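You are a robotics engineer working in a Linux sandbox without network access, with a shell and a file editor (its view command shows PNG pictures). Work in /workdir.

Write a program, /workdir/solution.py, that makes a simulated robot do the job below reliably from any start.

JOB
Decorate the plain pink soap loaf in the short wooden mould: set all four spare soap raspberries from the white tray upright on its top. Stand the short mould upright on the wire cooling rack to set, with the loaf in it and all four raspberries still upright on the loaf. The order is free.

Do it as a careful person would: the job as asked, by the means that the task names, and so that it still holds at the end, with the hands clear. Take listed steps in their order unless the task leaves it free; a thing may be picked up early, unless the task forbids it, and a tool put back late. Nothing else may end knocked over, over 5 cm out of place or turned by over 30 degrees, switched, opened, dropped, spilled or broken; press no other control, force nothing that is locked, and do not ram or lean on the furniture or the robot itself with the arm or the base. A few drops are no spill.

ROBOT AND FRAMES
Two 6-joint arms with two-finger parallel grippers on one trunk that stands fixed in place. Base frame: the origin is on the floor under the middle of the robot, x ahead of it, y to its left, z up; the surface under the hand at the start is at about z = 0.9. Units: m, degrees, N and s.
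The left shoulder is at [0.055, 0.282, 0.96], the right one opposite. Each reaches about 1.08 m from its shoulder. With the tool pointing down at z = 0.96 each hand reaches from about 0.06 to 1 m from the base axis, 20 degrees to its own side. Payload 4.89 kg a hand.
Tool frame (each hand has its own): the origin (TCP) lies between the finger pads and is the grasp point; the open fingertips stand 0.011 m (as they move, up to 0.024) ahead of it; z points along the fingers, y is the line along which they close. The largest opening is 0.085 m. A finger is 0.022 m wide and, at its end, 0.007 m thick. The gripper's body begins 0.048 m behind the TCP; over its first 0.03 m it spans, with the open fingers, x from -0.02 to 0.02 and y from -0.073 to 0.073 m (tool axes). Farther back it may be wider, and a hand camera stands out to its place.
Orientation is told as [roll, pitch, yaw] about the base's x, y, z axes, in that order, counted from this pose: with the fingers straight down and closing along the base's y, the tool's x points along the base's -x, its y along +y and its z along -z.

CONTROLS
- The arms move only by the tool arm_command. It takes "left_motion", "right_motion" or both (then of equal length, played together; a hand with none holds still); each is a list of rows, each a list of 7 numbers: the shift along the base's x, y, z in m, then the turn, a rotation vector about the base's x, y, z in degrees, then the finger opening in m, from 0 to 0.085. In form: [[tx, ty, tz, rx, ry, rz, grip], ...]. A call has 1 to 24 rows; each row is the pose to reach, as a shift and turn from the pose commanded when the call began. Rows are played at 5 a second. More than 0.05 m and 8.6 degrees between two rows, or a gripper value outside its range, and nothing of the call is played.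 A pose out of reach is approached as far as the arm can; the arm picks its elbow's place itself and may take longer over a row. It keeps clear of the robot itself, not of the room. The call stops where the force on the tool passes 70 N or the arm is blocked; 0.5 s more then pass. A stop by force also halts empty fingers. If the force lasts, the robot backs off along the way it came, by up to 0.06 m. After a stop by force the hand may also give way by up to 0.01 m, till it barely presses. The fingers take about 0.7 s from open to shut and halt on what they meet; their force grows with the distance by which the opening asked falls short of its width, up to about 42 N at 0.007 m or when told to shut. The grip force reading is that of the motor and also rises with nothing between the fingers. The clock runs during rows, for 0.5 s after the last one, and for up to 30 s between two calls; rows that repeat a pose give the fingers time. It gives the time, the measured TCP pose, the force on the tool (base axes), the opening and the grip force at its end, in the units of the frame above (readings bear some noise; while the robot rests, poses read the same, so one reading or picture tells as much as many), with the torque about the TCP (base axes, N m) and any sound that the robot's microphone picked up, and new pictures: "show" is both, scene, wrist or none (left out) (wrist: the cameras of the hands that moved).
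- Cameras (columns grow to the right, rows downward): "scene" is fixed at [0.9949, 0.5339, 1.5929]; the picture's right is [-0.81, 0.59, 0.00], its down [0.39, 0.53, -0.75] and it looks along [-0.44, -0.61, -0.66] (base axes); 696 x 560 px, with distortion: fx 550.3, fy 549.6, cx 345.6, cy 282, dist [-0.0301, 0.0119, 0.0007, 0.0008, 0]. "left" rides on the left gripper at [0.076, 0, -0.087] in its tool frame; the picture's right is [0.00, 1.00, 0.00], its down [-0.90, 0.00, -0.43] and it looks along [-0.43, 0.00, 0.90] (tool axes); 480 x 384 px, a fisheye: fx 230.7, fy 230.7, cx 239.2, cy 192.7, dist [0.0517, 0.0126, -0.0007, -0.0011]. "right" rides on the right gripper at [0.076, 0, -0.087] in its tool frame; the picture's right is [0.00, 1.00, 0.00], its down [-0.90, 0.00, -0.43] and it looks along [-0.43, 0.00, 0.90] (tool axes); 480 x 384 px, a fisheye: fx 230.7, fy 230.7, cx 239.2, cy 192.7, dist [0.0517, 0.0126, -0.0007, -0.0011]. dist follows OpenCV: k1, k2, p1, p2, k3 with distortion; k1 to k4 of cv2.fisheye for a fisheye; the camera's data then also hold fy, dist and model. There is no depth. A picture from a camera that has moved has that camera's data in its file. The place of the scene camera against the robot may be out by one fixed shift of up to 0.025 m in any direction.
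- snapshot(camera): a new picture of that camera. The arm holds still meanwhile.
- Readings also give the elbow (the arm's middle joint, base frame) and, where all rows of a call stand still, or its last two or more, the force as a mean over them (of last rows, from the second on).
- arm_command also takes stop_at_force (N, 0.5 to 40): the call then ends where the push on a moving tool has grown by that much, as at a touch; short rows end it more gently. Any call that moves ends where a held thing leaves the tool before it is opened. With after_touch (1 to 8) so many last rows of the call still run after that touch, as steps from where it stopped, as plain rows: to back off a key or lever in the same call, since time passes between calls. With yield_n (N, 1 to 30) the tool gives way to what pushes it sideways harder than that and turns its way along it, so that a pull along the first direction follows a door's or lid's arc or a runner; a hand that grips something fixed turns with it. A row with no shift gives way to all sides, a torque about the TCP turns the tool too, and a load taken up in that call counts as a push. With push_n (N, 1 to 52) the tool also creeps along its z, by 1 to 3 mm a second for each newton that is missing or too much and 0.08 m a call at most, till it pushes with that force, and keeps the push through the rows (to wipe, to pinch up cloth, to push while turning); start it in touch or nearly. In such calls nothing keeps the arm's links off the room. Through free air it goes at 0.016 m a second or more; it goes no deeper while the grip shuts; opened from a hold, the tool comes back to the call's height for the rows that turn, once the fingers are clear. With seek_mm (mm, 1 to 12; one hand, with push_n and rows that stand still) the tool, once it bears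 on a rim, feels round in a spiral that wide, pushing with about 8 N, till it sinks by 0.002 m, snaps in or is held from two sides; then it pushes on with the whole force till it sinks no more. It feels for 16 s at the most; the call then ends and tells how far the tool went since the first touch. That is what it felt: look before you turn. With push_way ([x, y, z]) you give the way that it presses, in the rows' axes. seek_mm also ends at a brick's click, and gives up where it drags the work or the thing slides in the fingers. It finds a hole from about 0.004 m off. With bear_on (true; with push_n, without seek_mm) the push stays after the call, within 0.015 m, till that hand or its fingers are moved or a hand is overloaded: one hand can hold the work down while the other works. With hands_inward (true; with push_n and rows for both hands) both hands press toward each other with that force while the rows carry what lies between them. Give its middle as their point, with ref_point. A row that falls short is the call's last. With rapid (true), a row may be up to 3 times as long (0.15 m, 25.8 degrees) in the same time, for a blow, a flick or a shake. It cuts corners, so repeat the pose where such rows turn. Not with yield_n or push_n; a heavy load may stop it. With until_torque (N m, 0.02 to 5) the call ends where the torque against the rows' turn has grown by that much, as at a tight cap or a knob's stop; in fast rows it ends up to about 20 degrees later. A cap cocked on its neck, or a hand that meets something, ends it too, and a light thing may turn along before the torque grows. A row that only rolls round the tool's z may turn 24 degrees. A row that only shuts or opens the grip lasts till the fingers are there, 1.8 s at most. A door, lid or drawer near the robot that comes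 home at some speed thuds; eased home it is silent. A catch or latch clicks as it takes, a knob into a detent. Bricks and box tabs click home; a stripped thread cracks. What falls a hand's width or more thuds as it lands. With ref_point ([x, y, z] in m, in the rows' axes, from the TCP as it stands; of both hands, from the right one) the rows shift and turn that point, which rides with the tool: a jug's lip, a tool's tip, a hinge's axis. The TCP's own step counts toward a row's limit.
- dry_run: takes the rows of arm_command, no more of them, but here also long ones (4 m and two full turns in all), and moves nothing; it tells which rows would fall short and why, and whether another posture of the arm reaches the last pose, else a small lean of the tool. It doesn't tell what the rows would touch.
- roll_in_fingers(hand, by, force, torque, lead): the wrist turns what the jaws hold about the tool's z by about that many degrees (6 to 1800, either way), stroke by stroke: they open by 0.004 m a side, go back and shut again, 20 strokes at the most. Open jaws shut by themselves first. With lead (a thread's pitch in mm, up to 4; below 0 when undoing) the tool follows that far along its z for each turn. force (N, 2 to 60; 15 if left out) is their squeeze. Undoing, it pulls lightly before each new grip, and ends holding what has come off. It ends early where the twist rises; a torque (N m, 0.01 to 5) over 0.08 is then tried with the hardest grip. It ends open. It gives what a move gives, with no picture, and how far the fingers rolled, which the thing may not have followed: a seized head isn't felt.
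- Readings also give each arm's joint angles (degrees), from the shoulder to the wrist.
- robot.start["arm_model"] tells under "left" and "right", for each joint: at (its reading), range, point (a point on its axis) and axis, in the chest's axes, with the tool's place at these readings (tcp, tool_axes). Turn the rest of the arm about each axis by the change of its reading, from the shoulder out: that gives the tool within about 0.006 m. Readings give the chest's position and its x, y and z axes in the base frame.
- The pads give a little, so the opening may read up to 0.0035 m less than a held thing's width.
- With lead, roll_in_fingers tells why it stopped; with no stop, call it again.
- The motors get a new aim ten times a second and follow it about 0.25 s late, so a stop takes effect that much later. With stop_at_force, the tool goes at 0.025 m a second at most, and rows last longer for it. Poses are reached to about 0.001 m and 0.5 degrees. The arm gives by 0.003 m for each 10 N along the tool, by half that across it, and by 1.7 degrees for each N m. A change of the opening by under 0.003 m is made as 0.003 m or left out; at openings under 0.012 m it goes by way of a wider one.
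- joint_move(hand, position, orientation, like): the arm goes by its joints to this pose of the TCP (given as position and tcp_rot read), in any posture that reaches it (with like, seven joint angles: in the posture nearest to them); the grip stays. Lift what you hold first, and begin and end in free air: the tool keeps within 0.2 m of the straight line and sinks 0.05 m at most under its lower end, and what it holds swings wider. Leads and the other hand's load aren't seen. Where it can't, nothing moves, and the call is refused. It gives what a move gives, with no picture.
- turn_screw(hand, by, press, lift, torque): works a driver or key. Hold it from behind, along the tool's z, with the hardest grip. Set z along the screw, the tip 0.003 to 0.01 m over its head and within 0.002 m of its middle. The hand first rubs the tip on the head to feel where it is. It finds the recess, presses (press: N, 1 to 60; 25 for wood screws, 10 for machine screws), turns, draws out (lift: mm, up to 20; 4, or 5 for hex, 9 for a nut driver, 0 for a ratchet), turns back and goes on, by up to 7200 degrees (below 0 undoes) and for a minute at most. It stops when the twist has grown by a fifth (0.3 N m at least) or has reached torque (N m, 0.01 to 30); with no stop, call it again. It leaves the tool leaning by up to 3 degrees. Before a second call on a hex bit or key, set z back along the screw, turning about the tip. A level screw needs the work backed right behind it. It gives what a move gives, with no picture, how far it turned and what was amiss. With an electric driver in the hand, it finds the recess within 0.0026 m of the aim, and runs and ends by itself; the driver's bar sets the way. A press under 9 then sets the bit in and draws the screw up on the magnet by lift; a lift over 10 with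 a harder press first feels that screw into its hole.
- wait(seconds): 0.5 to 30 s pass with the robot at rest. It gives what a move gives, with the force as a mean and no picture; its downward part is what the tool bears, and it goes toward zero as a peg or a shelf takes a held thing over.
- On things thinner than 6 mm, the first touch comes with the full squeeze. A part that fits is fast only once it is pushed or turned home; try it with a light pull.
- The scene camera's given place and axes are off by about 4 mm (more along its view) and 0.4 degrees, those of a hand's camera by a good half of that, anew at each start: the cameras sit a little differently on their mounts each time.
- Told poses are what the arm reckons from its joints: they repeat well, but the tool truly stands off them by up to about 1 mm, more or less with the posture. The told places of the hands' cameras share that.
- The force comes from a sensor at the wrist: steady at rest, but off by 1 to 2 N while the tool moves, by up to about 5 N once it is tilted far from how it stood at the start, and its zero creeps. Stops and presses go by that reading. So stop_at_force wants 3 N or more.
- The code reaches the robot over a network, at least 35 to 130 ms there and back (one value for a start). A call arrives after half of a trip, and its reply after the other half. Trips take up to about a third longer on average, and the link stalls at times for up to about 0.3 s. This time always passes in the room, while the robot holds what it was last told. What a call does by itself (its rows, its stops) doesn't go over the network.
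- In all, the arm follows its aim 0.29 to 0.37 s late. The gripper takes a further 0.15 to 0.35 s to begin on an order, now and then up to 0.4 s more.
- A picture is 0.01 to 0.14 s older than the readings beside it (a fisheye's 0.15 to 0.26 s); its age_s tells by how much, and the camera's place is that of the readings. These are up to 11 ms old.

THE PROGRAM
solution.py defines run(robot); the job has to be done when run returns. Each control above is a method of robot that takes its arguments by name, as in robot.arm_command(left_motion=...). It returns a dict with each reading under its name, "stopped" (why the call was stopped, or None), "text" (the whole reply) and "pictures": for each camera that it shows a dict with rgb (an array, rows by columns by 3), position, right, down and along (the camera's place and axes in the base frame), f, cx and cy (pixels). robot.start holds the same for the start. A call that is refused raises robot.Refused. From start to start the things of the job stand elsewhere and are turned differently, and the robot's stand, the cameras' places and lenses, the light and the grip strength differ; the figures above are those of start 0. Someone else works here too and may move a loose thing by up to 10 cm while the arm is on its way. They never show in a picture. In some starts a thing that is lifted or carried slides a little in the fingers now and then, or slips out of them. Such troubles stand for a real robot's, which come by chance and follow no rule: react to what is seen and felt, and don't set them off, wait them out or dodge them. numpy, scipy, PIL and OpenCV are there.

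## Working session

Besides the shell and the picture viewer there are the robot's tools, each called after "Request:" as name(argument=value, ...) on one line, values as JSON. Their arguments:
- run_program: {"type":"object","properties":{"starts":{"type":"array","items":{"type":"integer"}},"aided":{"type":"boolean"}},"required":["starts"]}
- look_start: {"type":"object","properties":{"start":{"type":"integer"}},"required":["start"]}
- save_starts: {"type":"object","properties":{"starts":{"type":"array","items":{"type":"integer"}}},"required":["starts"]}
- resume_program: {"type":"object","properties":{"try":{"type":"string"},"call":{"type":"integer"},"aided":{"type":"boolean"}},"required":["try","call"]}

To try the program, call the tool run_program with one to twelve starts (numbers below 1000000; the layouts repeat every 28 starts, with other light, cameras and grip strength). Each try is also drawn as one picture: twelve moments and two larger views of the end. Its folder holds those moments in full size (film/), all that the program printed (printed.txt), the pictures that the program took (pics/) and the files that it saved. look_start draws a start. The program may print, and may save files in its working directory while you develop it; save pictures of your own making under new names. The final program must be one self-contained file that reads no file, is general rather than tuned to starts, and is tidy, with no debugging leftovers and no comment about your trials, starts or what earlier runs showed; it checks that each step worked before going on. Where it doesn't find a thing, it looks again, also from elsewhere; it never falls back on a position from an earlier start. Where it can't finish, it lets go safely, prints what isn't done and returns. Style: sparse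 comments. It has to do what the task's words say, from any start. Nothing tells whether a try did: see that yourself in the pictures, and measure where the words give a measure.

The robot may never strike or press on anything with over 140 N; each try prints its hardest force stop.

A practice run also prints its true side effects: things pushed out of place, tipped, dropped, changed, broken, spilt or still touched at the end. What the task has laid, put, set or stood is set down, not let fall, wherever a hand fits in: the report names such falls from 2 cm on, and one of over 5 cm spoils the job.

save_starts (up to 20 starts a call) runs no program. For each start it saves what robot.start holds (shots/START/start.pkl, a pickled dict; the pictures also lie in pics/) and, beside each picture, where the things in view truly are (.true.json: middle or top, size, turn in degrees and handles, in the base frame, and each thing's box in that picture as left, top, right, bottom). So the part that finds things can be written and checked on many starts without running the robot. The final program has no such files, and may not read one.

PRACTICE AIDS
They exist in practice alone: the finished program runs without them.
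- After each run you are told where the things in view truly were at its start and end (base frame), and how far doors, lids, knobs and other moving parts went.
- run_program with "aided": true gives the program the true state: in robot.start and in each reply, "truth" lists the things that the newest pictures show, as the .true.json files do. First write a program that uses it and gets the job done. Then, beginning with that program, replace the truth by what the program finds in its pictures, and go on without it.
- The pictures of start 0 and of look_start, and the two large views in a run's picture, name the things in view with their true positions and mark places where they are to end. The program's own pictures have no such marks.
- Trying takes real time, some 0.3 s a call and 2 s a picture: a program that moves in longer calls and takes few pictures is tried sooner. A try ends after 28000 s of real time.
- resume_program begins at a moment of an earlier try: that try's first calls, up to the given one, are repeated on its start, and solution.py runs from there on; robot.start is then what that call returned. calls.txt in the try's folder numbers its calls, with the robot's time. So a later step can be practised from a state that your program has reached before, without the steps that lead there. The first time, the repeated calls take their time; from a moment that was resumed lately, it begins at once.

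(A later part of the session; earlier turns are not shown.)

Request:
run_program(starts=[1012,1013,1014,1016,1017,1018,1019,1020,1021,1022,1026,1027])

```text
start 1012: the program ran to its end; ended at 323 s after 168 calls; force stops 0; side effects: none; picture: runs/028_start1012/film.png
truly, at the start (base frame, m): spare soap raspberry middle [0.737, 0.209, 0.91], turned 135.0 degrees; top of the plain soap loaf top [0.9, 0.214, 0.956], turned 4.0 degrees; spare soap raspberry middle [0.638, 0.168, 0.91], turned 145.0 degrees; spare soap raspberry middle [0.674, 0.126, 0.91], turned 96.0 degrees; spare soap raspberry middle [0.73, 0.125, 0.91], turned 167.0 degrees; short soap mould middle [0.9, 0.214, 0.931], turned 4.0 degrees; drying rack top [0.448, -0.052, 0.918], turned 1.0 degrees; cooling rack middle [0.448, -0.052, 0.909], turned 1.0 degrees; embed tray middle [0.68, 0.174, 0.905], turned -90.0 degrees; lifting ribbon middle [0.74, -0.226, 0.924], its own corners [[0.767, -0.271, 0.979], [0.8, -0.244, 0.979], [0.676, -0.171, 0.9], [0.658, -0.21, 0.9]], 74% lying open; soap raspberry middle [0.768, -0.287, 0.984], turned -51.0 degrees; soap raspberry middle [0.809, -0.249, 0.984], turned -51.0 degrees
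truly, at the end (base frame, m): spare soap raspberry middle [0.424, -0.054, 0.983], turned 137.0 degrees; top of the plain soap loaf top [0.443, -0.053, 0.974], turned 2.0 degrees; spare soap raspberry middle [0.389, -0.057, 0.983], turned 115.0 degrees; spare soap raspberry middle [0.503, -0.051, 0.983], turned 8.0 degrees; spare soap raspberry middle [0.465, -0.053, 0.983], turned 68.0 degrees; short soap mould middle [0.443, -0.053, 0.949], turned 2.0 degrees; embed tray middle [0.68, 0.174, 0.905], turned -90.0 degrees; plain soap loaf middle [0.443, -0.053, 0.951], turned 2.0 degrees
truly, parts that move: alcohol spray trigger turns from 0 (shut) to 20 (open) degrees: -0 at the start, -0 to -0 on the way, -0 at the end; top left unit drawer slides from 0 (shut) to 475 (open) mm: 0 at the start, 0 to 0 on the way, 0 at the end
Done: the mould stands on the rack with four raspberries upright on the loaf.

start 1013: the program ran to its end; ended at 342 s after 169 calls; force stops 0; side effects: none; picture: runs/028_start1013/film.png
truly, at the start (base frame, m): spare soap raspberry middle [0.747, 0.177, 0.91], turned 67.0 degrees; top of the plain soap loaf top [0.9, 0.213, 0.956], turned 4.0 degrees; spare soap raspberry middle [0.635, 0.155, 0.91], turned -45.0 degrees; spare soap raspberry middle [0.708, 0.193, 0.91], turned 44.0 degrees; spare soap raspberry middle [0.692, 0.141, 0.91], turned 30.0 degrees; short soap mould middle [0.9, 0.213, 0.931], turned 4.0 degrees; drying rack top [0.451, -0.159, 0.918], turned -180.0 degrees; cooling rack middle [0.451, -0.159, 0.909], turned -180.0 degrees; embed tray middle [0.68, 0.173, 0.905], turned -90.0 degrees; lifting ribbon middle [0.74, -0.276, 0.924], its own corners [[0.767, -0.321, 0.979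], [0.8, -0.294, 0.979], [0.676, -0.221, 0.9], [0.658, -0.26, 0.9]], 74% lying open; soap raspberry middle [0.768, -0.337, 0.984], turned -51.0 degrees
truly, at the end (base frame, m): spare soap raspberry middle [0.47, -0.157, 0.983], turned 67.0 degrees; top of the plain soap loaf top [0.452, -0.157, 0.974], turned 0.0 degrees; spare soap raspberry middle [0.395, -0.156, 0.983], turned -67.0 degrees; spare soap raspberry middle [0.508, -0.157, 0.983], turned 23.0 degrees; spare soap raspberry middle [0.432, -0.157, 0.983], turned 23.0 degrees; short soap mould middle [0.452, -0.157, 0.949], turned 0.0 degrees; embed tray middle [0.68, 0.173, 0.905], turned -90.0 degrees
truly, parts that move: alcohol spray trigger turns from 0 (shut) to 20 (open) degrees: -0 at the start, -0 to -0 on the way, -0 at the end; top left unit drawer slides from 0 (shut) to 475 (open) mm: 0 at the start, 0 to 0 on the way, 0 at the end
Done: the mould stands on the rack with four raspberries upright on the loaf.

start 1014: the program ran to its end; ended at 311 s after 162 calls; force stops 0; side effects: none; picture: runs/028_start1014/film.png
truly, at the start (base frame, m): spare soap raspberry middle [0.609, 0.159, 0.91], turned 115.0 degrees; top of the plain soap loaf top [0.857, 0.18, 0.956], turned 4.0 degrees; spare soap raspberry middle [0.688, 0.102, 0.91], turned -164.0 degrees; spare soap raspberry middle [0.661, 0.168, 0.91], turned 40.0 degrees; spare soap raspberry middle [0.636, 0.101, 0.91], turned -147.0 degrees; short soap mould middle [0.857, 0.18, 0.931], turned 4.0 degrees; drying rack top [0.407, -0.1, 0.918], turned -90.0 degrees; cooling rack middle [0.407, -0.1, 0.909], turned -90.0 degrees; embed tray middle [0.637, 0.14, 0.905], turned -90.0 degrees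; lifting ribbon middle [0.74, -0.226, 0.924], its own corners [[0.767, -0.271, 0.979], [0.8, -0.244, 0.979], [0.676, -0.171, 0.9], [0.658, -0.21, 0.9]], 74% lying open; soap raspberry middle [0.768, -0.287, 0.984], turned -51.0 degrees; soap raspberry middle [0.809, -0.249, 0.984], turned -51.0 degrees; soap raspberry middle [0.799, -0.297, 0.985], turned -51.0 degrees
truly, at the end (base frame, m): spare soap raspberry middle [0.356, -0.105, 0.983], turned 85.0 degrees; top of the plain soap loaf top [0.412, -0.106, 0.974], turned 0.0 degrees; spare soap raspberry middle [0.429, -0.106, 0.983], turned -68.0 degrees; spare soap raspberry middle [0.469, -0.106, 0.983], turned 11.0 degrees; spare soap raspberry middle [0.392, -0.106, 0.983], turned 140.0 degrees; short soap mould middle [0.412, -0.106, 0.949], turned 0.0 degrees; embed tray middle [0.637, 0.14, 0.905], turned -90.0 degrees
truly, parts that move: alcohol spray trigger turns from 0 (shut) to 20 (open) degrees: -0 at the start, -0 to -0 on the way, -0 at the end; top left unit drawer slides from 0 (shut) to 475 (open) mm: 0 at the start, 0 to 0 on the way, 0 at the end; second left unit drawer slides from 0 (shut) to 475 (open) mm: 0 at the start, 0 to 0 on the way, 0 at the end
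Done: the mould stands on the rack with four raspberries upright on the loaf.

start 1016: the program ran to its end; ended at 299 s after 162 calls; force stops 0; side effects: none; picture: runs/028_start1016/film.png
truly, at the start (base frame, m): spare soap raspberry middle [0.679, 0.063, 0.91], turned 167.0 degrees; top of the plain soap loaf top [0.895, 0.13, 0.956], turned 4.0 degrees; spare soap raspberry middle [0.72, 0.041, 0.91], turned 37.0 degrees; spare soap raspberry middle [0.636, 0.045, 0.91], turned 16.0 degrees; spare soap raspberry middle [0.723, 0.097, 0.91], turned -68.0 degrees; short soap mould middle [0.895, 0.13, 0.931], turned 4.0 degrees; drying rack top [0.415, -0.092, 0.918], turned -92.0 degrees; cooling rack middle [0.415, -0.092, 0.909], turned -92.0 degrees; embed tray middle [0.675, 0.09, 0.905], turned -90.0 degrees; lifting ribbon middle [0.69, -0.276, 0.924], its own corners [[0.717, -0.321, 0.979], [0.75, -0.294, 0.979], [0.626, -0.221, 0.9], [0.608, -0.26, 0.9]], 74% lying open; soap raspberry middle [0.718, -0.337, 0.984], turned -51.0 degrees; soap raspberry middle [0.759, -0.299, 0.984], turned -51.0 degrees; soap raspberry middle [0.749, -0.347, 0.985], turned -51.0 degrees; soap raspberry middle [0.769, -0.326, 0.983], turned -51.0 degrees
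truly, at the end (base frame, m): spare soap raspberry middle [0.357, -0.092, 0.983], turned 136.0 degrees; top of the plain soap loaf top [0.413, -0.095, 0.974], turned 0.0 degrees; spare soap raspberry middle [0.433, -0.094, 0.983], turned 126.0 degrees; spare soap raspberry middle [0.395, -0.094, 0.983], turned -67.0 degrees; spare soap raspberry middle [0.47, -0.094, 0.983], turned -98.0 degrees; short soap mould middle [0.413, -0.095, 0.949], turned 0.0 degrees; embed tray middle [0.675, 0.09, 0.905], turned -90.0 degrees; soap raspberry middle [0.718, -0.337, 0.984], turned -51.0 degrees
truly, parts that move: alcohol spray trigger turns from 0 (shut) to 20 (open) degrees: -0 at the start, -0 to -0 on the way, -0 at the end; top left unit drawer slides from 0 (shut) to 475 (open) mm: 0 at the start, 0 to 0 on the way, 0 at the end
Done: the mould stands on the rack with four raspberries upright on the loaf.

start 1017: the program ran to its end; ended at 290 s after 160 calls; force stops 0; side effects: none; picture: runs/028_start1017/film.png
truly, at the start (base frame, m): spare soap raspberry middle [0.725, 0.12, 0.91], turned -101.0 degrees; top of the plain soap loaf top [0.903, 0.13, 0.956], turned 4.0 degrees; spare soap raspberry middle [0.686, 0.067, 0.91], turned -80.0 degrees; spare soap raspberry middle [0.643, 0.064, 0.91], turned -69.0 degrees; spare soap raspberry middle [0.727, 0.072, 0.91], turned -108.0 degrees; short soap mould middle [0.903, 0.13, 0.931], turned 4.0 degrees; drying rack top [0.395, -0.101, 0.918], turned -95.0 degrees; cooling rack middle [0.395, -0.101, 0.909], turned -95.0 degrees; embed tray middle [0.683, 0.09, 0.905], turned -90.0 degrees; lifting ribbon middle [0.69, -0.276, 0.924], its own corners [[0.717, -0.321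, 0.979], [0.75, -0.294, 0.979], [0.626, -0.221, 0.9], [0.608, -0.26, 0.9]], 74% lying open; soap raspberry middle [0.718, -0.337, 0.984], turned -51.0 degrees; soap raspberry middle [0.759, -0.299, 0.984], turned -51.0 degrees; plain soap loaf middle [0.903, 0.13, 0.933], turned 4.0 degrees; soap raspberry middle [0.749, -0.347, 0.985], turned -51.0 degrees; soap raspberry middle [0.769, -0.326, 0.983], turned -51.0 degrees
truly, at the end (base frame, m): spare soap raspberry middle [0.416, -0.102, 0.983], turned -114.0 degrees; top of the plain soap loaf top [0.395, -0.1, 0.974], turned 0.0 degrees; spare soap raspberry middle [0.453, -0.102, 0.983], turned -112.0 degrees; spare soap raspberry middle [0.34, -0.103, 0.983], turned -101.0 degrees; spare soap raspberry middle [0.377, -0.102, 0.983], turned -138.0 degrees; short soap mould middle [0.395, -0.1, 0.949], turned 0.0 degrees; embed tray middle [0.683, 0.09, 0.905], turned -90.0 degrees; soap raspberry middle [0.718, -0.337, 0.984], turned -51.0 degrees
truly, parts that move: alcohol spray trigger turns from 0 (shut) to 20 (open) degrees: -0 at the start, -0 to -0 on the way, -0 at the end; top left unit drawer slides from 0 (shut) to 475 (open) mm: 0 at the start, 0 to 0 on the way, 0 at the end; second left unit drawer slides from 0 (shut) to 475 (open) mm: 0 at the start, 0 to 0 on the way, 0 at the end
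Done: the mould stands on the rack with four raspberries upright on the loaf.

start 1018: the program ran to its end; ended at 411 s after 212 calls; force stops 0; side effects: none; picture: runs/028_start1018/film.png
truly, at the start (base frame, m): spare soap raspberry middle [0.727, 0.043, 0.91], turned 103.0 degrees; top of the plain soap loaf top [0.888, 0.13, 0.956], turned 4.0 degrees; spare soap raspberry middle [0.631, 0.079, 0.91], turned 5.0 degrees; spare soap raspberry middle [0.731, 0.135, 0.91], turned 161.0 degrees; spare soap raspberry middle [0.675, 0.129, 0.91], turned -2.0 degrees; short soap mould middle [0.888, 0.13, 0.931], turned 4.0 degrees; drying rack top [0.438, -0.15, 0.918], turned -90.0 degrees; cooling rack middle [0.438, -0.15, 0.909], turned -90.0 degrees; embed tray middle [0.668, 0.09, 0.905], turned -90.0 degrees; lifting ribbon middle [0.69, -0.276, 0.924], its own corners [[0.717, -0.32, 0.979], [0.75, -0.293, 0.979], [0.626, -0.221, 0.9], [0.608, -0.259, 0.9]], 74% lying open; soap raspberry middle [0.718, -0.337, 0.984], turned -51.0 degrees; soap raspberry middle [0.759, -0.299, 0.984], turned -51.0 degrees; soap raspberry middle [0.749, -0.347, 0.985], turned -51.0 degrees; soap raspberry middle [0.769, -0.326, 0.983], turned -51.0 degrees; leaf nozzle middle [0.669, -0.383, 0.91], turned 67.0 degrees
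truly, at the end (base frame, m): spare soap raspberry middle [0.418, -0.149, 0.983], turned 68.0 degrees; top of the plain soap loaf top [0.437, -0.15, 0.974], turned 0.0 degrees; spare soap raspberry middle [0.38, -0.149, 0.983], turned -24.0 degrees; spare soap raspberry middle [0.457, -0.149, 0.983], turned 158.0 degrees; spare soap raspberry middle [0.495, -0.149, 0.983], turned -101.0 degrees; short soap mould middle [0.437, -0.15, 0.949], turned 0.0 degrees; embed tray middle [0.668, 0.09, 0.905], turned -90.0 degrees; soap raspberry middle [0.718, -0.337, 0.984], turned -51.0 degrees
truly, parts that move: alcohol spray trigger turns from 0 (shut) to 20 (open) degrees: -0 at the start, -0 to -0 on the way, -0 at the end
Done: the mould stands on the rack with four raspberries upright on the loaf.

start 1019: the program ran to its end; ended at 316 s after 173 calls; force stops 0; side effects: none; picture: runs/028_start1019/film.png
truly, at the start (base frame, m): spare soap raspberry middle [0.624, 0.07, 0.91], turned -90.0 degrees; top of the plain soap loaf top [0.894, 0.08, 0.956], turned 4.0 degrees; spare soap raspberry middle [0.732, 0.059, 0.91], turned -131.0 degrees; spare soap raspberry middle [0.644, 0.02, 0.91], turned 144.0 degrees; spare soap raspberry middle [0.667, 0.07, 0.91], turned 125.0 degrees; short soap mould middle [0.894, 0.08, 0.931], turned 4.0 degrees; drying rack top [0.397, -0.181, 0.918], turned -73.0 degrees; cooling rack middle [0.397, -0.181, 0.909], turned -73.0 degrees; lifting ribbon middle [0.69, -0.326, 0.924], its own corners [[0.717, -0.371, 0.979], [0.75, -0.344, 0.979], [0.626, -0.271, 0.9], [0.608, -0.31, 0.9]], 74% lying open; soap raspberry middle [0.718, -0.387, 0.984], turned -51.0 degrees; soap raspberry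 middle [0.759, -0.349, 0.984], turned -51.0 degrees; soap raspberry middle [0.749, -0.397, 0.985], turned -51.0 degrees; soap raspberry middle [0.769, -0.376, 0.983], turned -51.0 degrees; leaf nozzle middle [0.669, -0.433, 0.91], turned 67.0 degrees; soap raspberry middle [0.756, -0.434, 0.984], turned -51.0 degrees; soap raspberry middle [0.776, -0.415, 0.983], turned -51.0 degrees
truly, at the end (base frame, m): spare soap raspberry middle [0.39, -0.193, 0.983], turned -118.0 degrees; top of the plain soap loaf top [0.408, -0.186, 0.974], turned 17.0 degrees; spare soap raspberry middle [0.426, -0.182, 0.983], turned -139.0 degrees; spare soap raspberry middle [0.353, -0.203, 0.983], turned 130.0 degrees; spare soap raspberry middle [0.463, -0.17, 0.983], turned 83.0 degrees; short soap mould middle [0.408, -0.186, 0.949], turned 17.0 degrees; soap raspberry middle [0.718, -0.387, 0.984], turned -51.0 degrees
truly, parts that move: alcohol spray trigger turns from 0 (shut) to 20 (open) degrees: -0 at the start, -0 to -0 on the way, -0 at the end; top left unit drawer slides from 0 (shut) to 475 (open) mm: 0 at the start, 0 to 0 on the way, 0 at the end
Trouble: the raspberry has moved
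Done: the mould stands on the rack with four raspberries upright on the loaf.

start 1020: the program ran to its end; ended at 314 s after 159 calls; force stops 0; side effects: none; picture: runs/028_start1020/film.png
truly, at the start (base frame, m): spare soap raspberry middle [0.675, 0.222, 0.91], turned 106.0 degrees; top of the plain soap loaf top [0.85, 0.236, 0.956], turned 4.0 degrees; spare soap raspberry middle [0.593, 0.179, 0.91], turned -85.0 degrees; spare soap raspberry middle [0.576, 0.229, 0.91], turned 48.0 degrees; spare soap raspberry middle [0.669, 0.15, 0.91], turned -40.0 degrees; short soap mould middle [0.85, 0.236, 0.931], turned 4.0 degrees; drying rack top [0.384, -0.074, 0.918], turned 86.0 degrees; cooling rack middle [0.384, -0.074, 0.909], turned 86.0 degrees; lifting ribbon middle [0.69, -0.226, 0.924], its own corners [[0.717, -0.271, 0.979], [0.75, -0.244, 0.979], [0.626, -0.171, 0.9], [0.608, -0.21, 0.9]], 74% lying open; soap raspberry middle [0.718, -0.287, 0.984], turned -51.0 degrees; soap raspberry middle [0.759, -0.249, 0.984], turned -51.0 degrees; embed tray middle [0.63, 0.196, 0.905], turned -90.0 degrees; soap raspberry middle [0.749, -0.297, 0.985], turned -51.0 degrees; soap raspberry middle [0.769, -0.276, 0.983], turned -51.0 degrees; leaf nozzle middle [0.669, -0.333, 0.91], turned 67.0 degrees; soap raspberry middle [0.756, -0.334, 0.984], turned -51.0 degrees
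truly, at the end (base frame, m): spare soap raspberry middle [0.448, -0.075, 0.983], turned 66.0 degrees; top of the plain soap loaf top [0.391, -0.075, 0.974], turned 0.0 degrees; spare soap raspberry middle [0.333, -0.076, 0.983], turned -111.0 degrees; spare soap raspberry middle [0.372, -0.074, 0.983], turned 50.0 degrees; spare soap raspberry middle [0.409, -0.074, 0.983], turned -129.0 degrees; short soap mould middle [0.391, -0.075, 0.949], turned 0.0 degrees; embed tray middle [0.63, 0.196, 0.905], turned -90.0 degrees
truly, parts that move: alcohol spray trigger turns from 0 (shut) to 20 (open) degrees: -0 at the start, -0 to -0 on the way, -0 at the end; top left unit drawer slides from 0 (shut) to 475 (open) mm: 0 at the start, 0 to 0 on the way, 0 at the end; second left unit drawer slides from 0 (shut) to 475 (open) mm: 0 at the start, 0 to 0 on the way, 0 at the end
Done: the mould stands on the rack with four raspberries upright on the loaf.

start 1021: the program ran to its end; ended at 292 s after 159 calls; force stops 0; side effects: none; picture: runs/028_start1021/film.png
truly, at the start (base frame, m): spare soap raspberry middle [0.692, 0.116, 0.91], turned -49.0 degrees; top of the plain soap loaf top [0.85, 0.177, 0.956], turned 4.0 degrees; spare soap raspberry middle [0.681, 0.186, 0.91], turned -63.0 degrees; spare soap raspberry middle [0.592, 0.133, 0.91], turned 90.0 degrees; spare soap raspberry middle [0.641, 0.12, 0.91], turned 61.0 degrees; short soap mould middle [0.85, 0.177, 0.931], turned 4.0 degrees; drying rack top [0.35, -0.076, 0.918], turned -88.0 degrees; cooling rack middle [0.35, -0.076, 0.909], turned -88.0 degrees; embed tray middle [0.63, 0.137, 0.905], turned -90.0 degrees
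truly, at the end (base frame, m): spare soap raspberry middle [0.337, -0.081, 0.983], turned -46.0 degrees; top of the plain soap loaf top [0.357, -0.079, 0.974], turned 3.0 degrees; spare soap raspberry middle [0.378, -0.079, 0.983], turned -153.0 degrees; spare soap raspberry middle [0.414, -0.077, 0.983], turned 69.0 degrees; spare soap raspberry middle [0.302, -0.082, 0.983], turned 32.0 degrees; short soap mould middle [0.357, -0.079, 0.949], turned 3.0 degrees; drying rack top [0.35, -0.076, 0.918], turned -88.0 degrees; embed tray middle [0.63, 0.137, 0.905], turned -90.0 degrees; soap raspberry middle [0.718, -0.337, 0.984], turned -51.0 degrees
truly, parts that move: alcohol spray trigger turns from 0 (shut) to 20 (open) degrees: -0 at the start, -0 to -0 on the way, -0 at the end; top left unit drawer slides from 0 (shut) to 475 (open) mm: 0 at the start, 0 to 0 on the way, 0 at the end; second left unit drawer slides from 0 (shut) to 475 (open) mm: 0 at the start, 0 to 0 on the way, 0 at the end
Done: the mould stands on the rack with four raspberries upright on the loaf.

start 1022: the program ran to its end; ended at 298 s after 160 calls; force stops 0; side effects: none; picture: runs/028_start1022/film.png
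truly, at the start (base frame, m): spare soap raspberry middle [0.602, 0.116, 0.91], turned -172.0 degrees; top of the plain soap loaf top [0.848, 0.13, 0.956], turned 4.0 degrees; spare soap raspberry middle [0.683, 0.116, 0.91], turned 31.0 degrees; spare soap raspberry middle [0.639, 0.095, 0.91], turned 147.0 degrees; spare soap raspberry middle [0.681, 0.07, 0.91], turned -23.0 degrees; short soap mould middle [0.848, 0.13, 0.931], turned 4.0 degrees; drying rack top [0.398, -0.15, 0.918], turned -90.0 degrees; cooling rack middle [0.398, -0.15, 0.909], turned -90.0 degrees; embed tray middle [0.628, 0.09, 0.905], turned -90.0 degrees; plain soap loaf middle [0.848, 0.13, 0.933], turned 4.0 degrees; lifting ribbon middle [0.74, -0.276, 0.924], its own corners [[0.767, -0.32, 0.979], [0.8, -0.293, 0.979], [0.676, -0.221, 0.9], [0.658, -0.259, 0.9]], 74% lying open; soap raspberry middle [0.768, -0.337, 0.984], turned -51.0 degrees
truly, at the end (base frame, m): spare soap raspberry middle [0.39, -0.153, 0.983], turned 158.0 degrees; top of the plain soap loaf top [0.409, -0.154, 0.974], turned 0.0 degrees; spare soap raspberry middle [0.429, -0.154, 0.983], turned 23.0 degrees; spare soap raspberry middle [0.467, -0.154, 0.983], turned 111.0 degrees; spare soap raspberry middle [0.352, -0.156, 0.983], turned -54.0 degrees; short soap mould middle [0.409, -0.154, 0.949], turned 0.0 degrees; embed tray middle [0.628, 0.09, 0.905], turned -90.0 degrees
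truly, parts that move: alcohol spray trigger turns from 0 (shut) to 20 (open) degrees: -0 at the start, -0 to -0 on the way, -0 at the end; top left unit drawer slides from 0 (shut) to 475 (open) mm: 0 at the start, 0 to 0 on the way, 0 at the end; second left unit drawer slides from 0 (shut) to 475 (open) mm: 0 at the start, 0 to 0 on the way, 0 at the end
Done: the mould stands on the rack with four raspberries upright on the loaf.

start 1026: the program ran to its end; ended at 335 s after 174 calls; force stops 0; side effects: none; picture: runs/028_start1026/film.png
truly, at the start (base frame, m): spare soap raspberry middle [0.651, 0.156, 0.91], turned 53.0 degrees; top of the plain soap loaf top [0.9, 0.236, 0.956], turned 4.0 degrees; spare soap raspberry middle [0.671, 0.209, 0.91], turned -47.0 degrees; spare soap raspberry middle [0.74, 0.215, 0.91], turned -91.0 degrees; spare soap raspberry middle [0.712, 0.177, 0.91], turned 43.0 degrees; short soap mould middle [0.9, 0.236, 0.931], turned 4.0 degrees; drying rack top [0.464, -0.122, 0.918], turned -75.0 degrees; cooling rack middle [0.464, -0.122, 0.909], turned -75.0 degrees; embed tray middle [0.68, 0.196, 0.905], turned -90.0 degrees
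truly, at the end (base frame, m): spare soap raspberry middle [0.475, -0.118, 0.983], turned 158.0 degrees; top of the plain soap loaf top [0.456, -0.124, 0.974], turned 14.0 degrees; spare soap raspberry middle [0.511, -0.11, 0.983], turned -53.0 degrees; spare soap raspberry middle [0.438, -0.127, 0.983], turned -77.0 degrees; spare soap raspberry middle [0.401, -0.137, 0.983], turned 37.0 degrees; short soap mould middle [0.456, -0.124, 0.949], turned 14.0 degrees; embed tray middle [0.68, 0.196, 0.905], turned -90.0 degrees
truly, parts that move: alcohol spray trigger turns from 0 (shut) to 20 (open) degrees: -0 at the start, -0 to -0 on the way, -0 at the end; top left unit drawer slides from 0 (shut) to 475 (open) mm: 0 at the start, 0 to 0 on the way, 0 at the end
Done: the mould stands on the rack with four raspberries upright on the loaf.

start 1027: the program ran to its end; ended at 314 s after 169 calls; force stops 0; side effects: none; picture: runs/028_start1027/film.png
truly, at the start (base frame, m): spare soap raspberry middle [0.62, 0.138, 0.91], turned 3.0 degrees; top of the plain soap loaf top [0.9, 0.13, 0.956], turned 4.0 degrees; spare soap raspberry middle [0.69, 0.126, 0.91], turned -19.0 degrees; spare soap raspberry middle [0.699, 0.083, 0.91], turned -148.0 degrees; spare soap raspberry middle [0.749, 0.117, 0.91], turned -137.0 degrees; short soap mould middle [0.9, 0.13, 0.931], turned 4.0 degrees; drying rack top [0.45, -0.15, 0.918], turned -90.0 degrees; cooling rack middle [0.45, -0.15, 0.909], turned -90.0 degrees; embed tray middle [0.68, 0.09, 0.905], turned -90.0 degrees
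truly, at the end (base frame, m): spare soap raspberry middle [0.466, -0.154, 0.983], turned -24.0 degrees; top of the plain soap loaf top [0.446, -0.154, 0.974], turned 0.0 degrees; spare soap raspberry middle [0.505, -0.154, 0.983], turned -93.0 degrees; spare soap raspberry middle [0.393, -0.155, 0.983], turned -178.0 degrees; spare soap raspberry middle [0.427, -0.155, 0.983], turned -137.0 degrees; short soap mould middle [0.446, -0.154, 0.949], turned 0.0 degrees; embed tray middle [0.68, 0.09, 0.905], turned -90.0 degrees; soap raspberry middle [0.718, -0.337, 0.984], turned -51.0 degrees
truly, parts that move: alcohol spray trigger turns from 0 (shut) to 20 (open) degrees: -0 at the start, -0 to -0 on the way, -0 at the end
Trouble: the raspberry has moved
Done: the mould stands on the rack with four raspberries upright on the loaf.
```

```bash
cd /workdir && python - <<'EOF'
import glob, cv2, numpy as np
tiles=[]
for d in sorted(glob.glob('runs/028_*')):
    f=sorted(glob.glob(d+'/pics/*_left.png'))[-1]
    im=cv2.imread(f); b,g,r=[im[...,k].astype(float)+6 for k in range(3)]
    m=(np.log(r/g)>0.7)&(r>45); m[300:]=0; m[:,:110]=0; m[:,370:]=0; m[:90]=0
    ys,xs=np.nonzero(m); cx,cy=int(np.median(xs)),int(np.median(ys))
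    t=cv2.getRectSubPix(im,(220,150),(cx,cy)); t=cv2.resize(t,None,fx=1.6,fy=1.6,interpolation=cv2.INTER_CUBIC)
    cv2.putText(t,d[-4:],(4,18),0,0.6,(0,255,255),2); tiles.append(t)
cv2.imwrite('pics/m.png',np.vstack([np.hstack(tiles[i:i+4]) for i in range(0,12,4)]))
EOF
```

```text
numpy/_core/fromnumeric.py:3860: RuntimeWarning: Mean of empty slice.
  return _methods._mean(a, axis=axis, dtype=dtype,
numpy/_core/_methods.py:144: RuntimeWarning: invalid value encountered in scalar divide
  ret = ret.dtype.type(ret / rcount)
Traceback (most recent call last):
  File "<stdin>", line 7, in <module>
ValueError: cannot convert float NaN to integer
```

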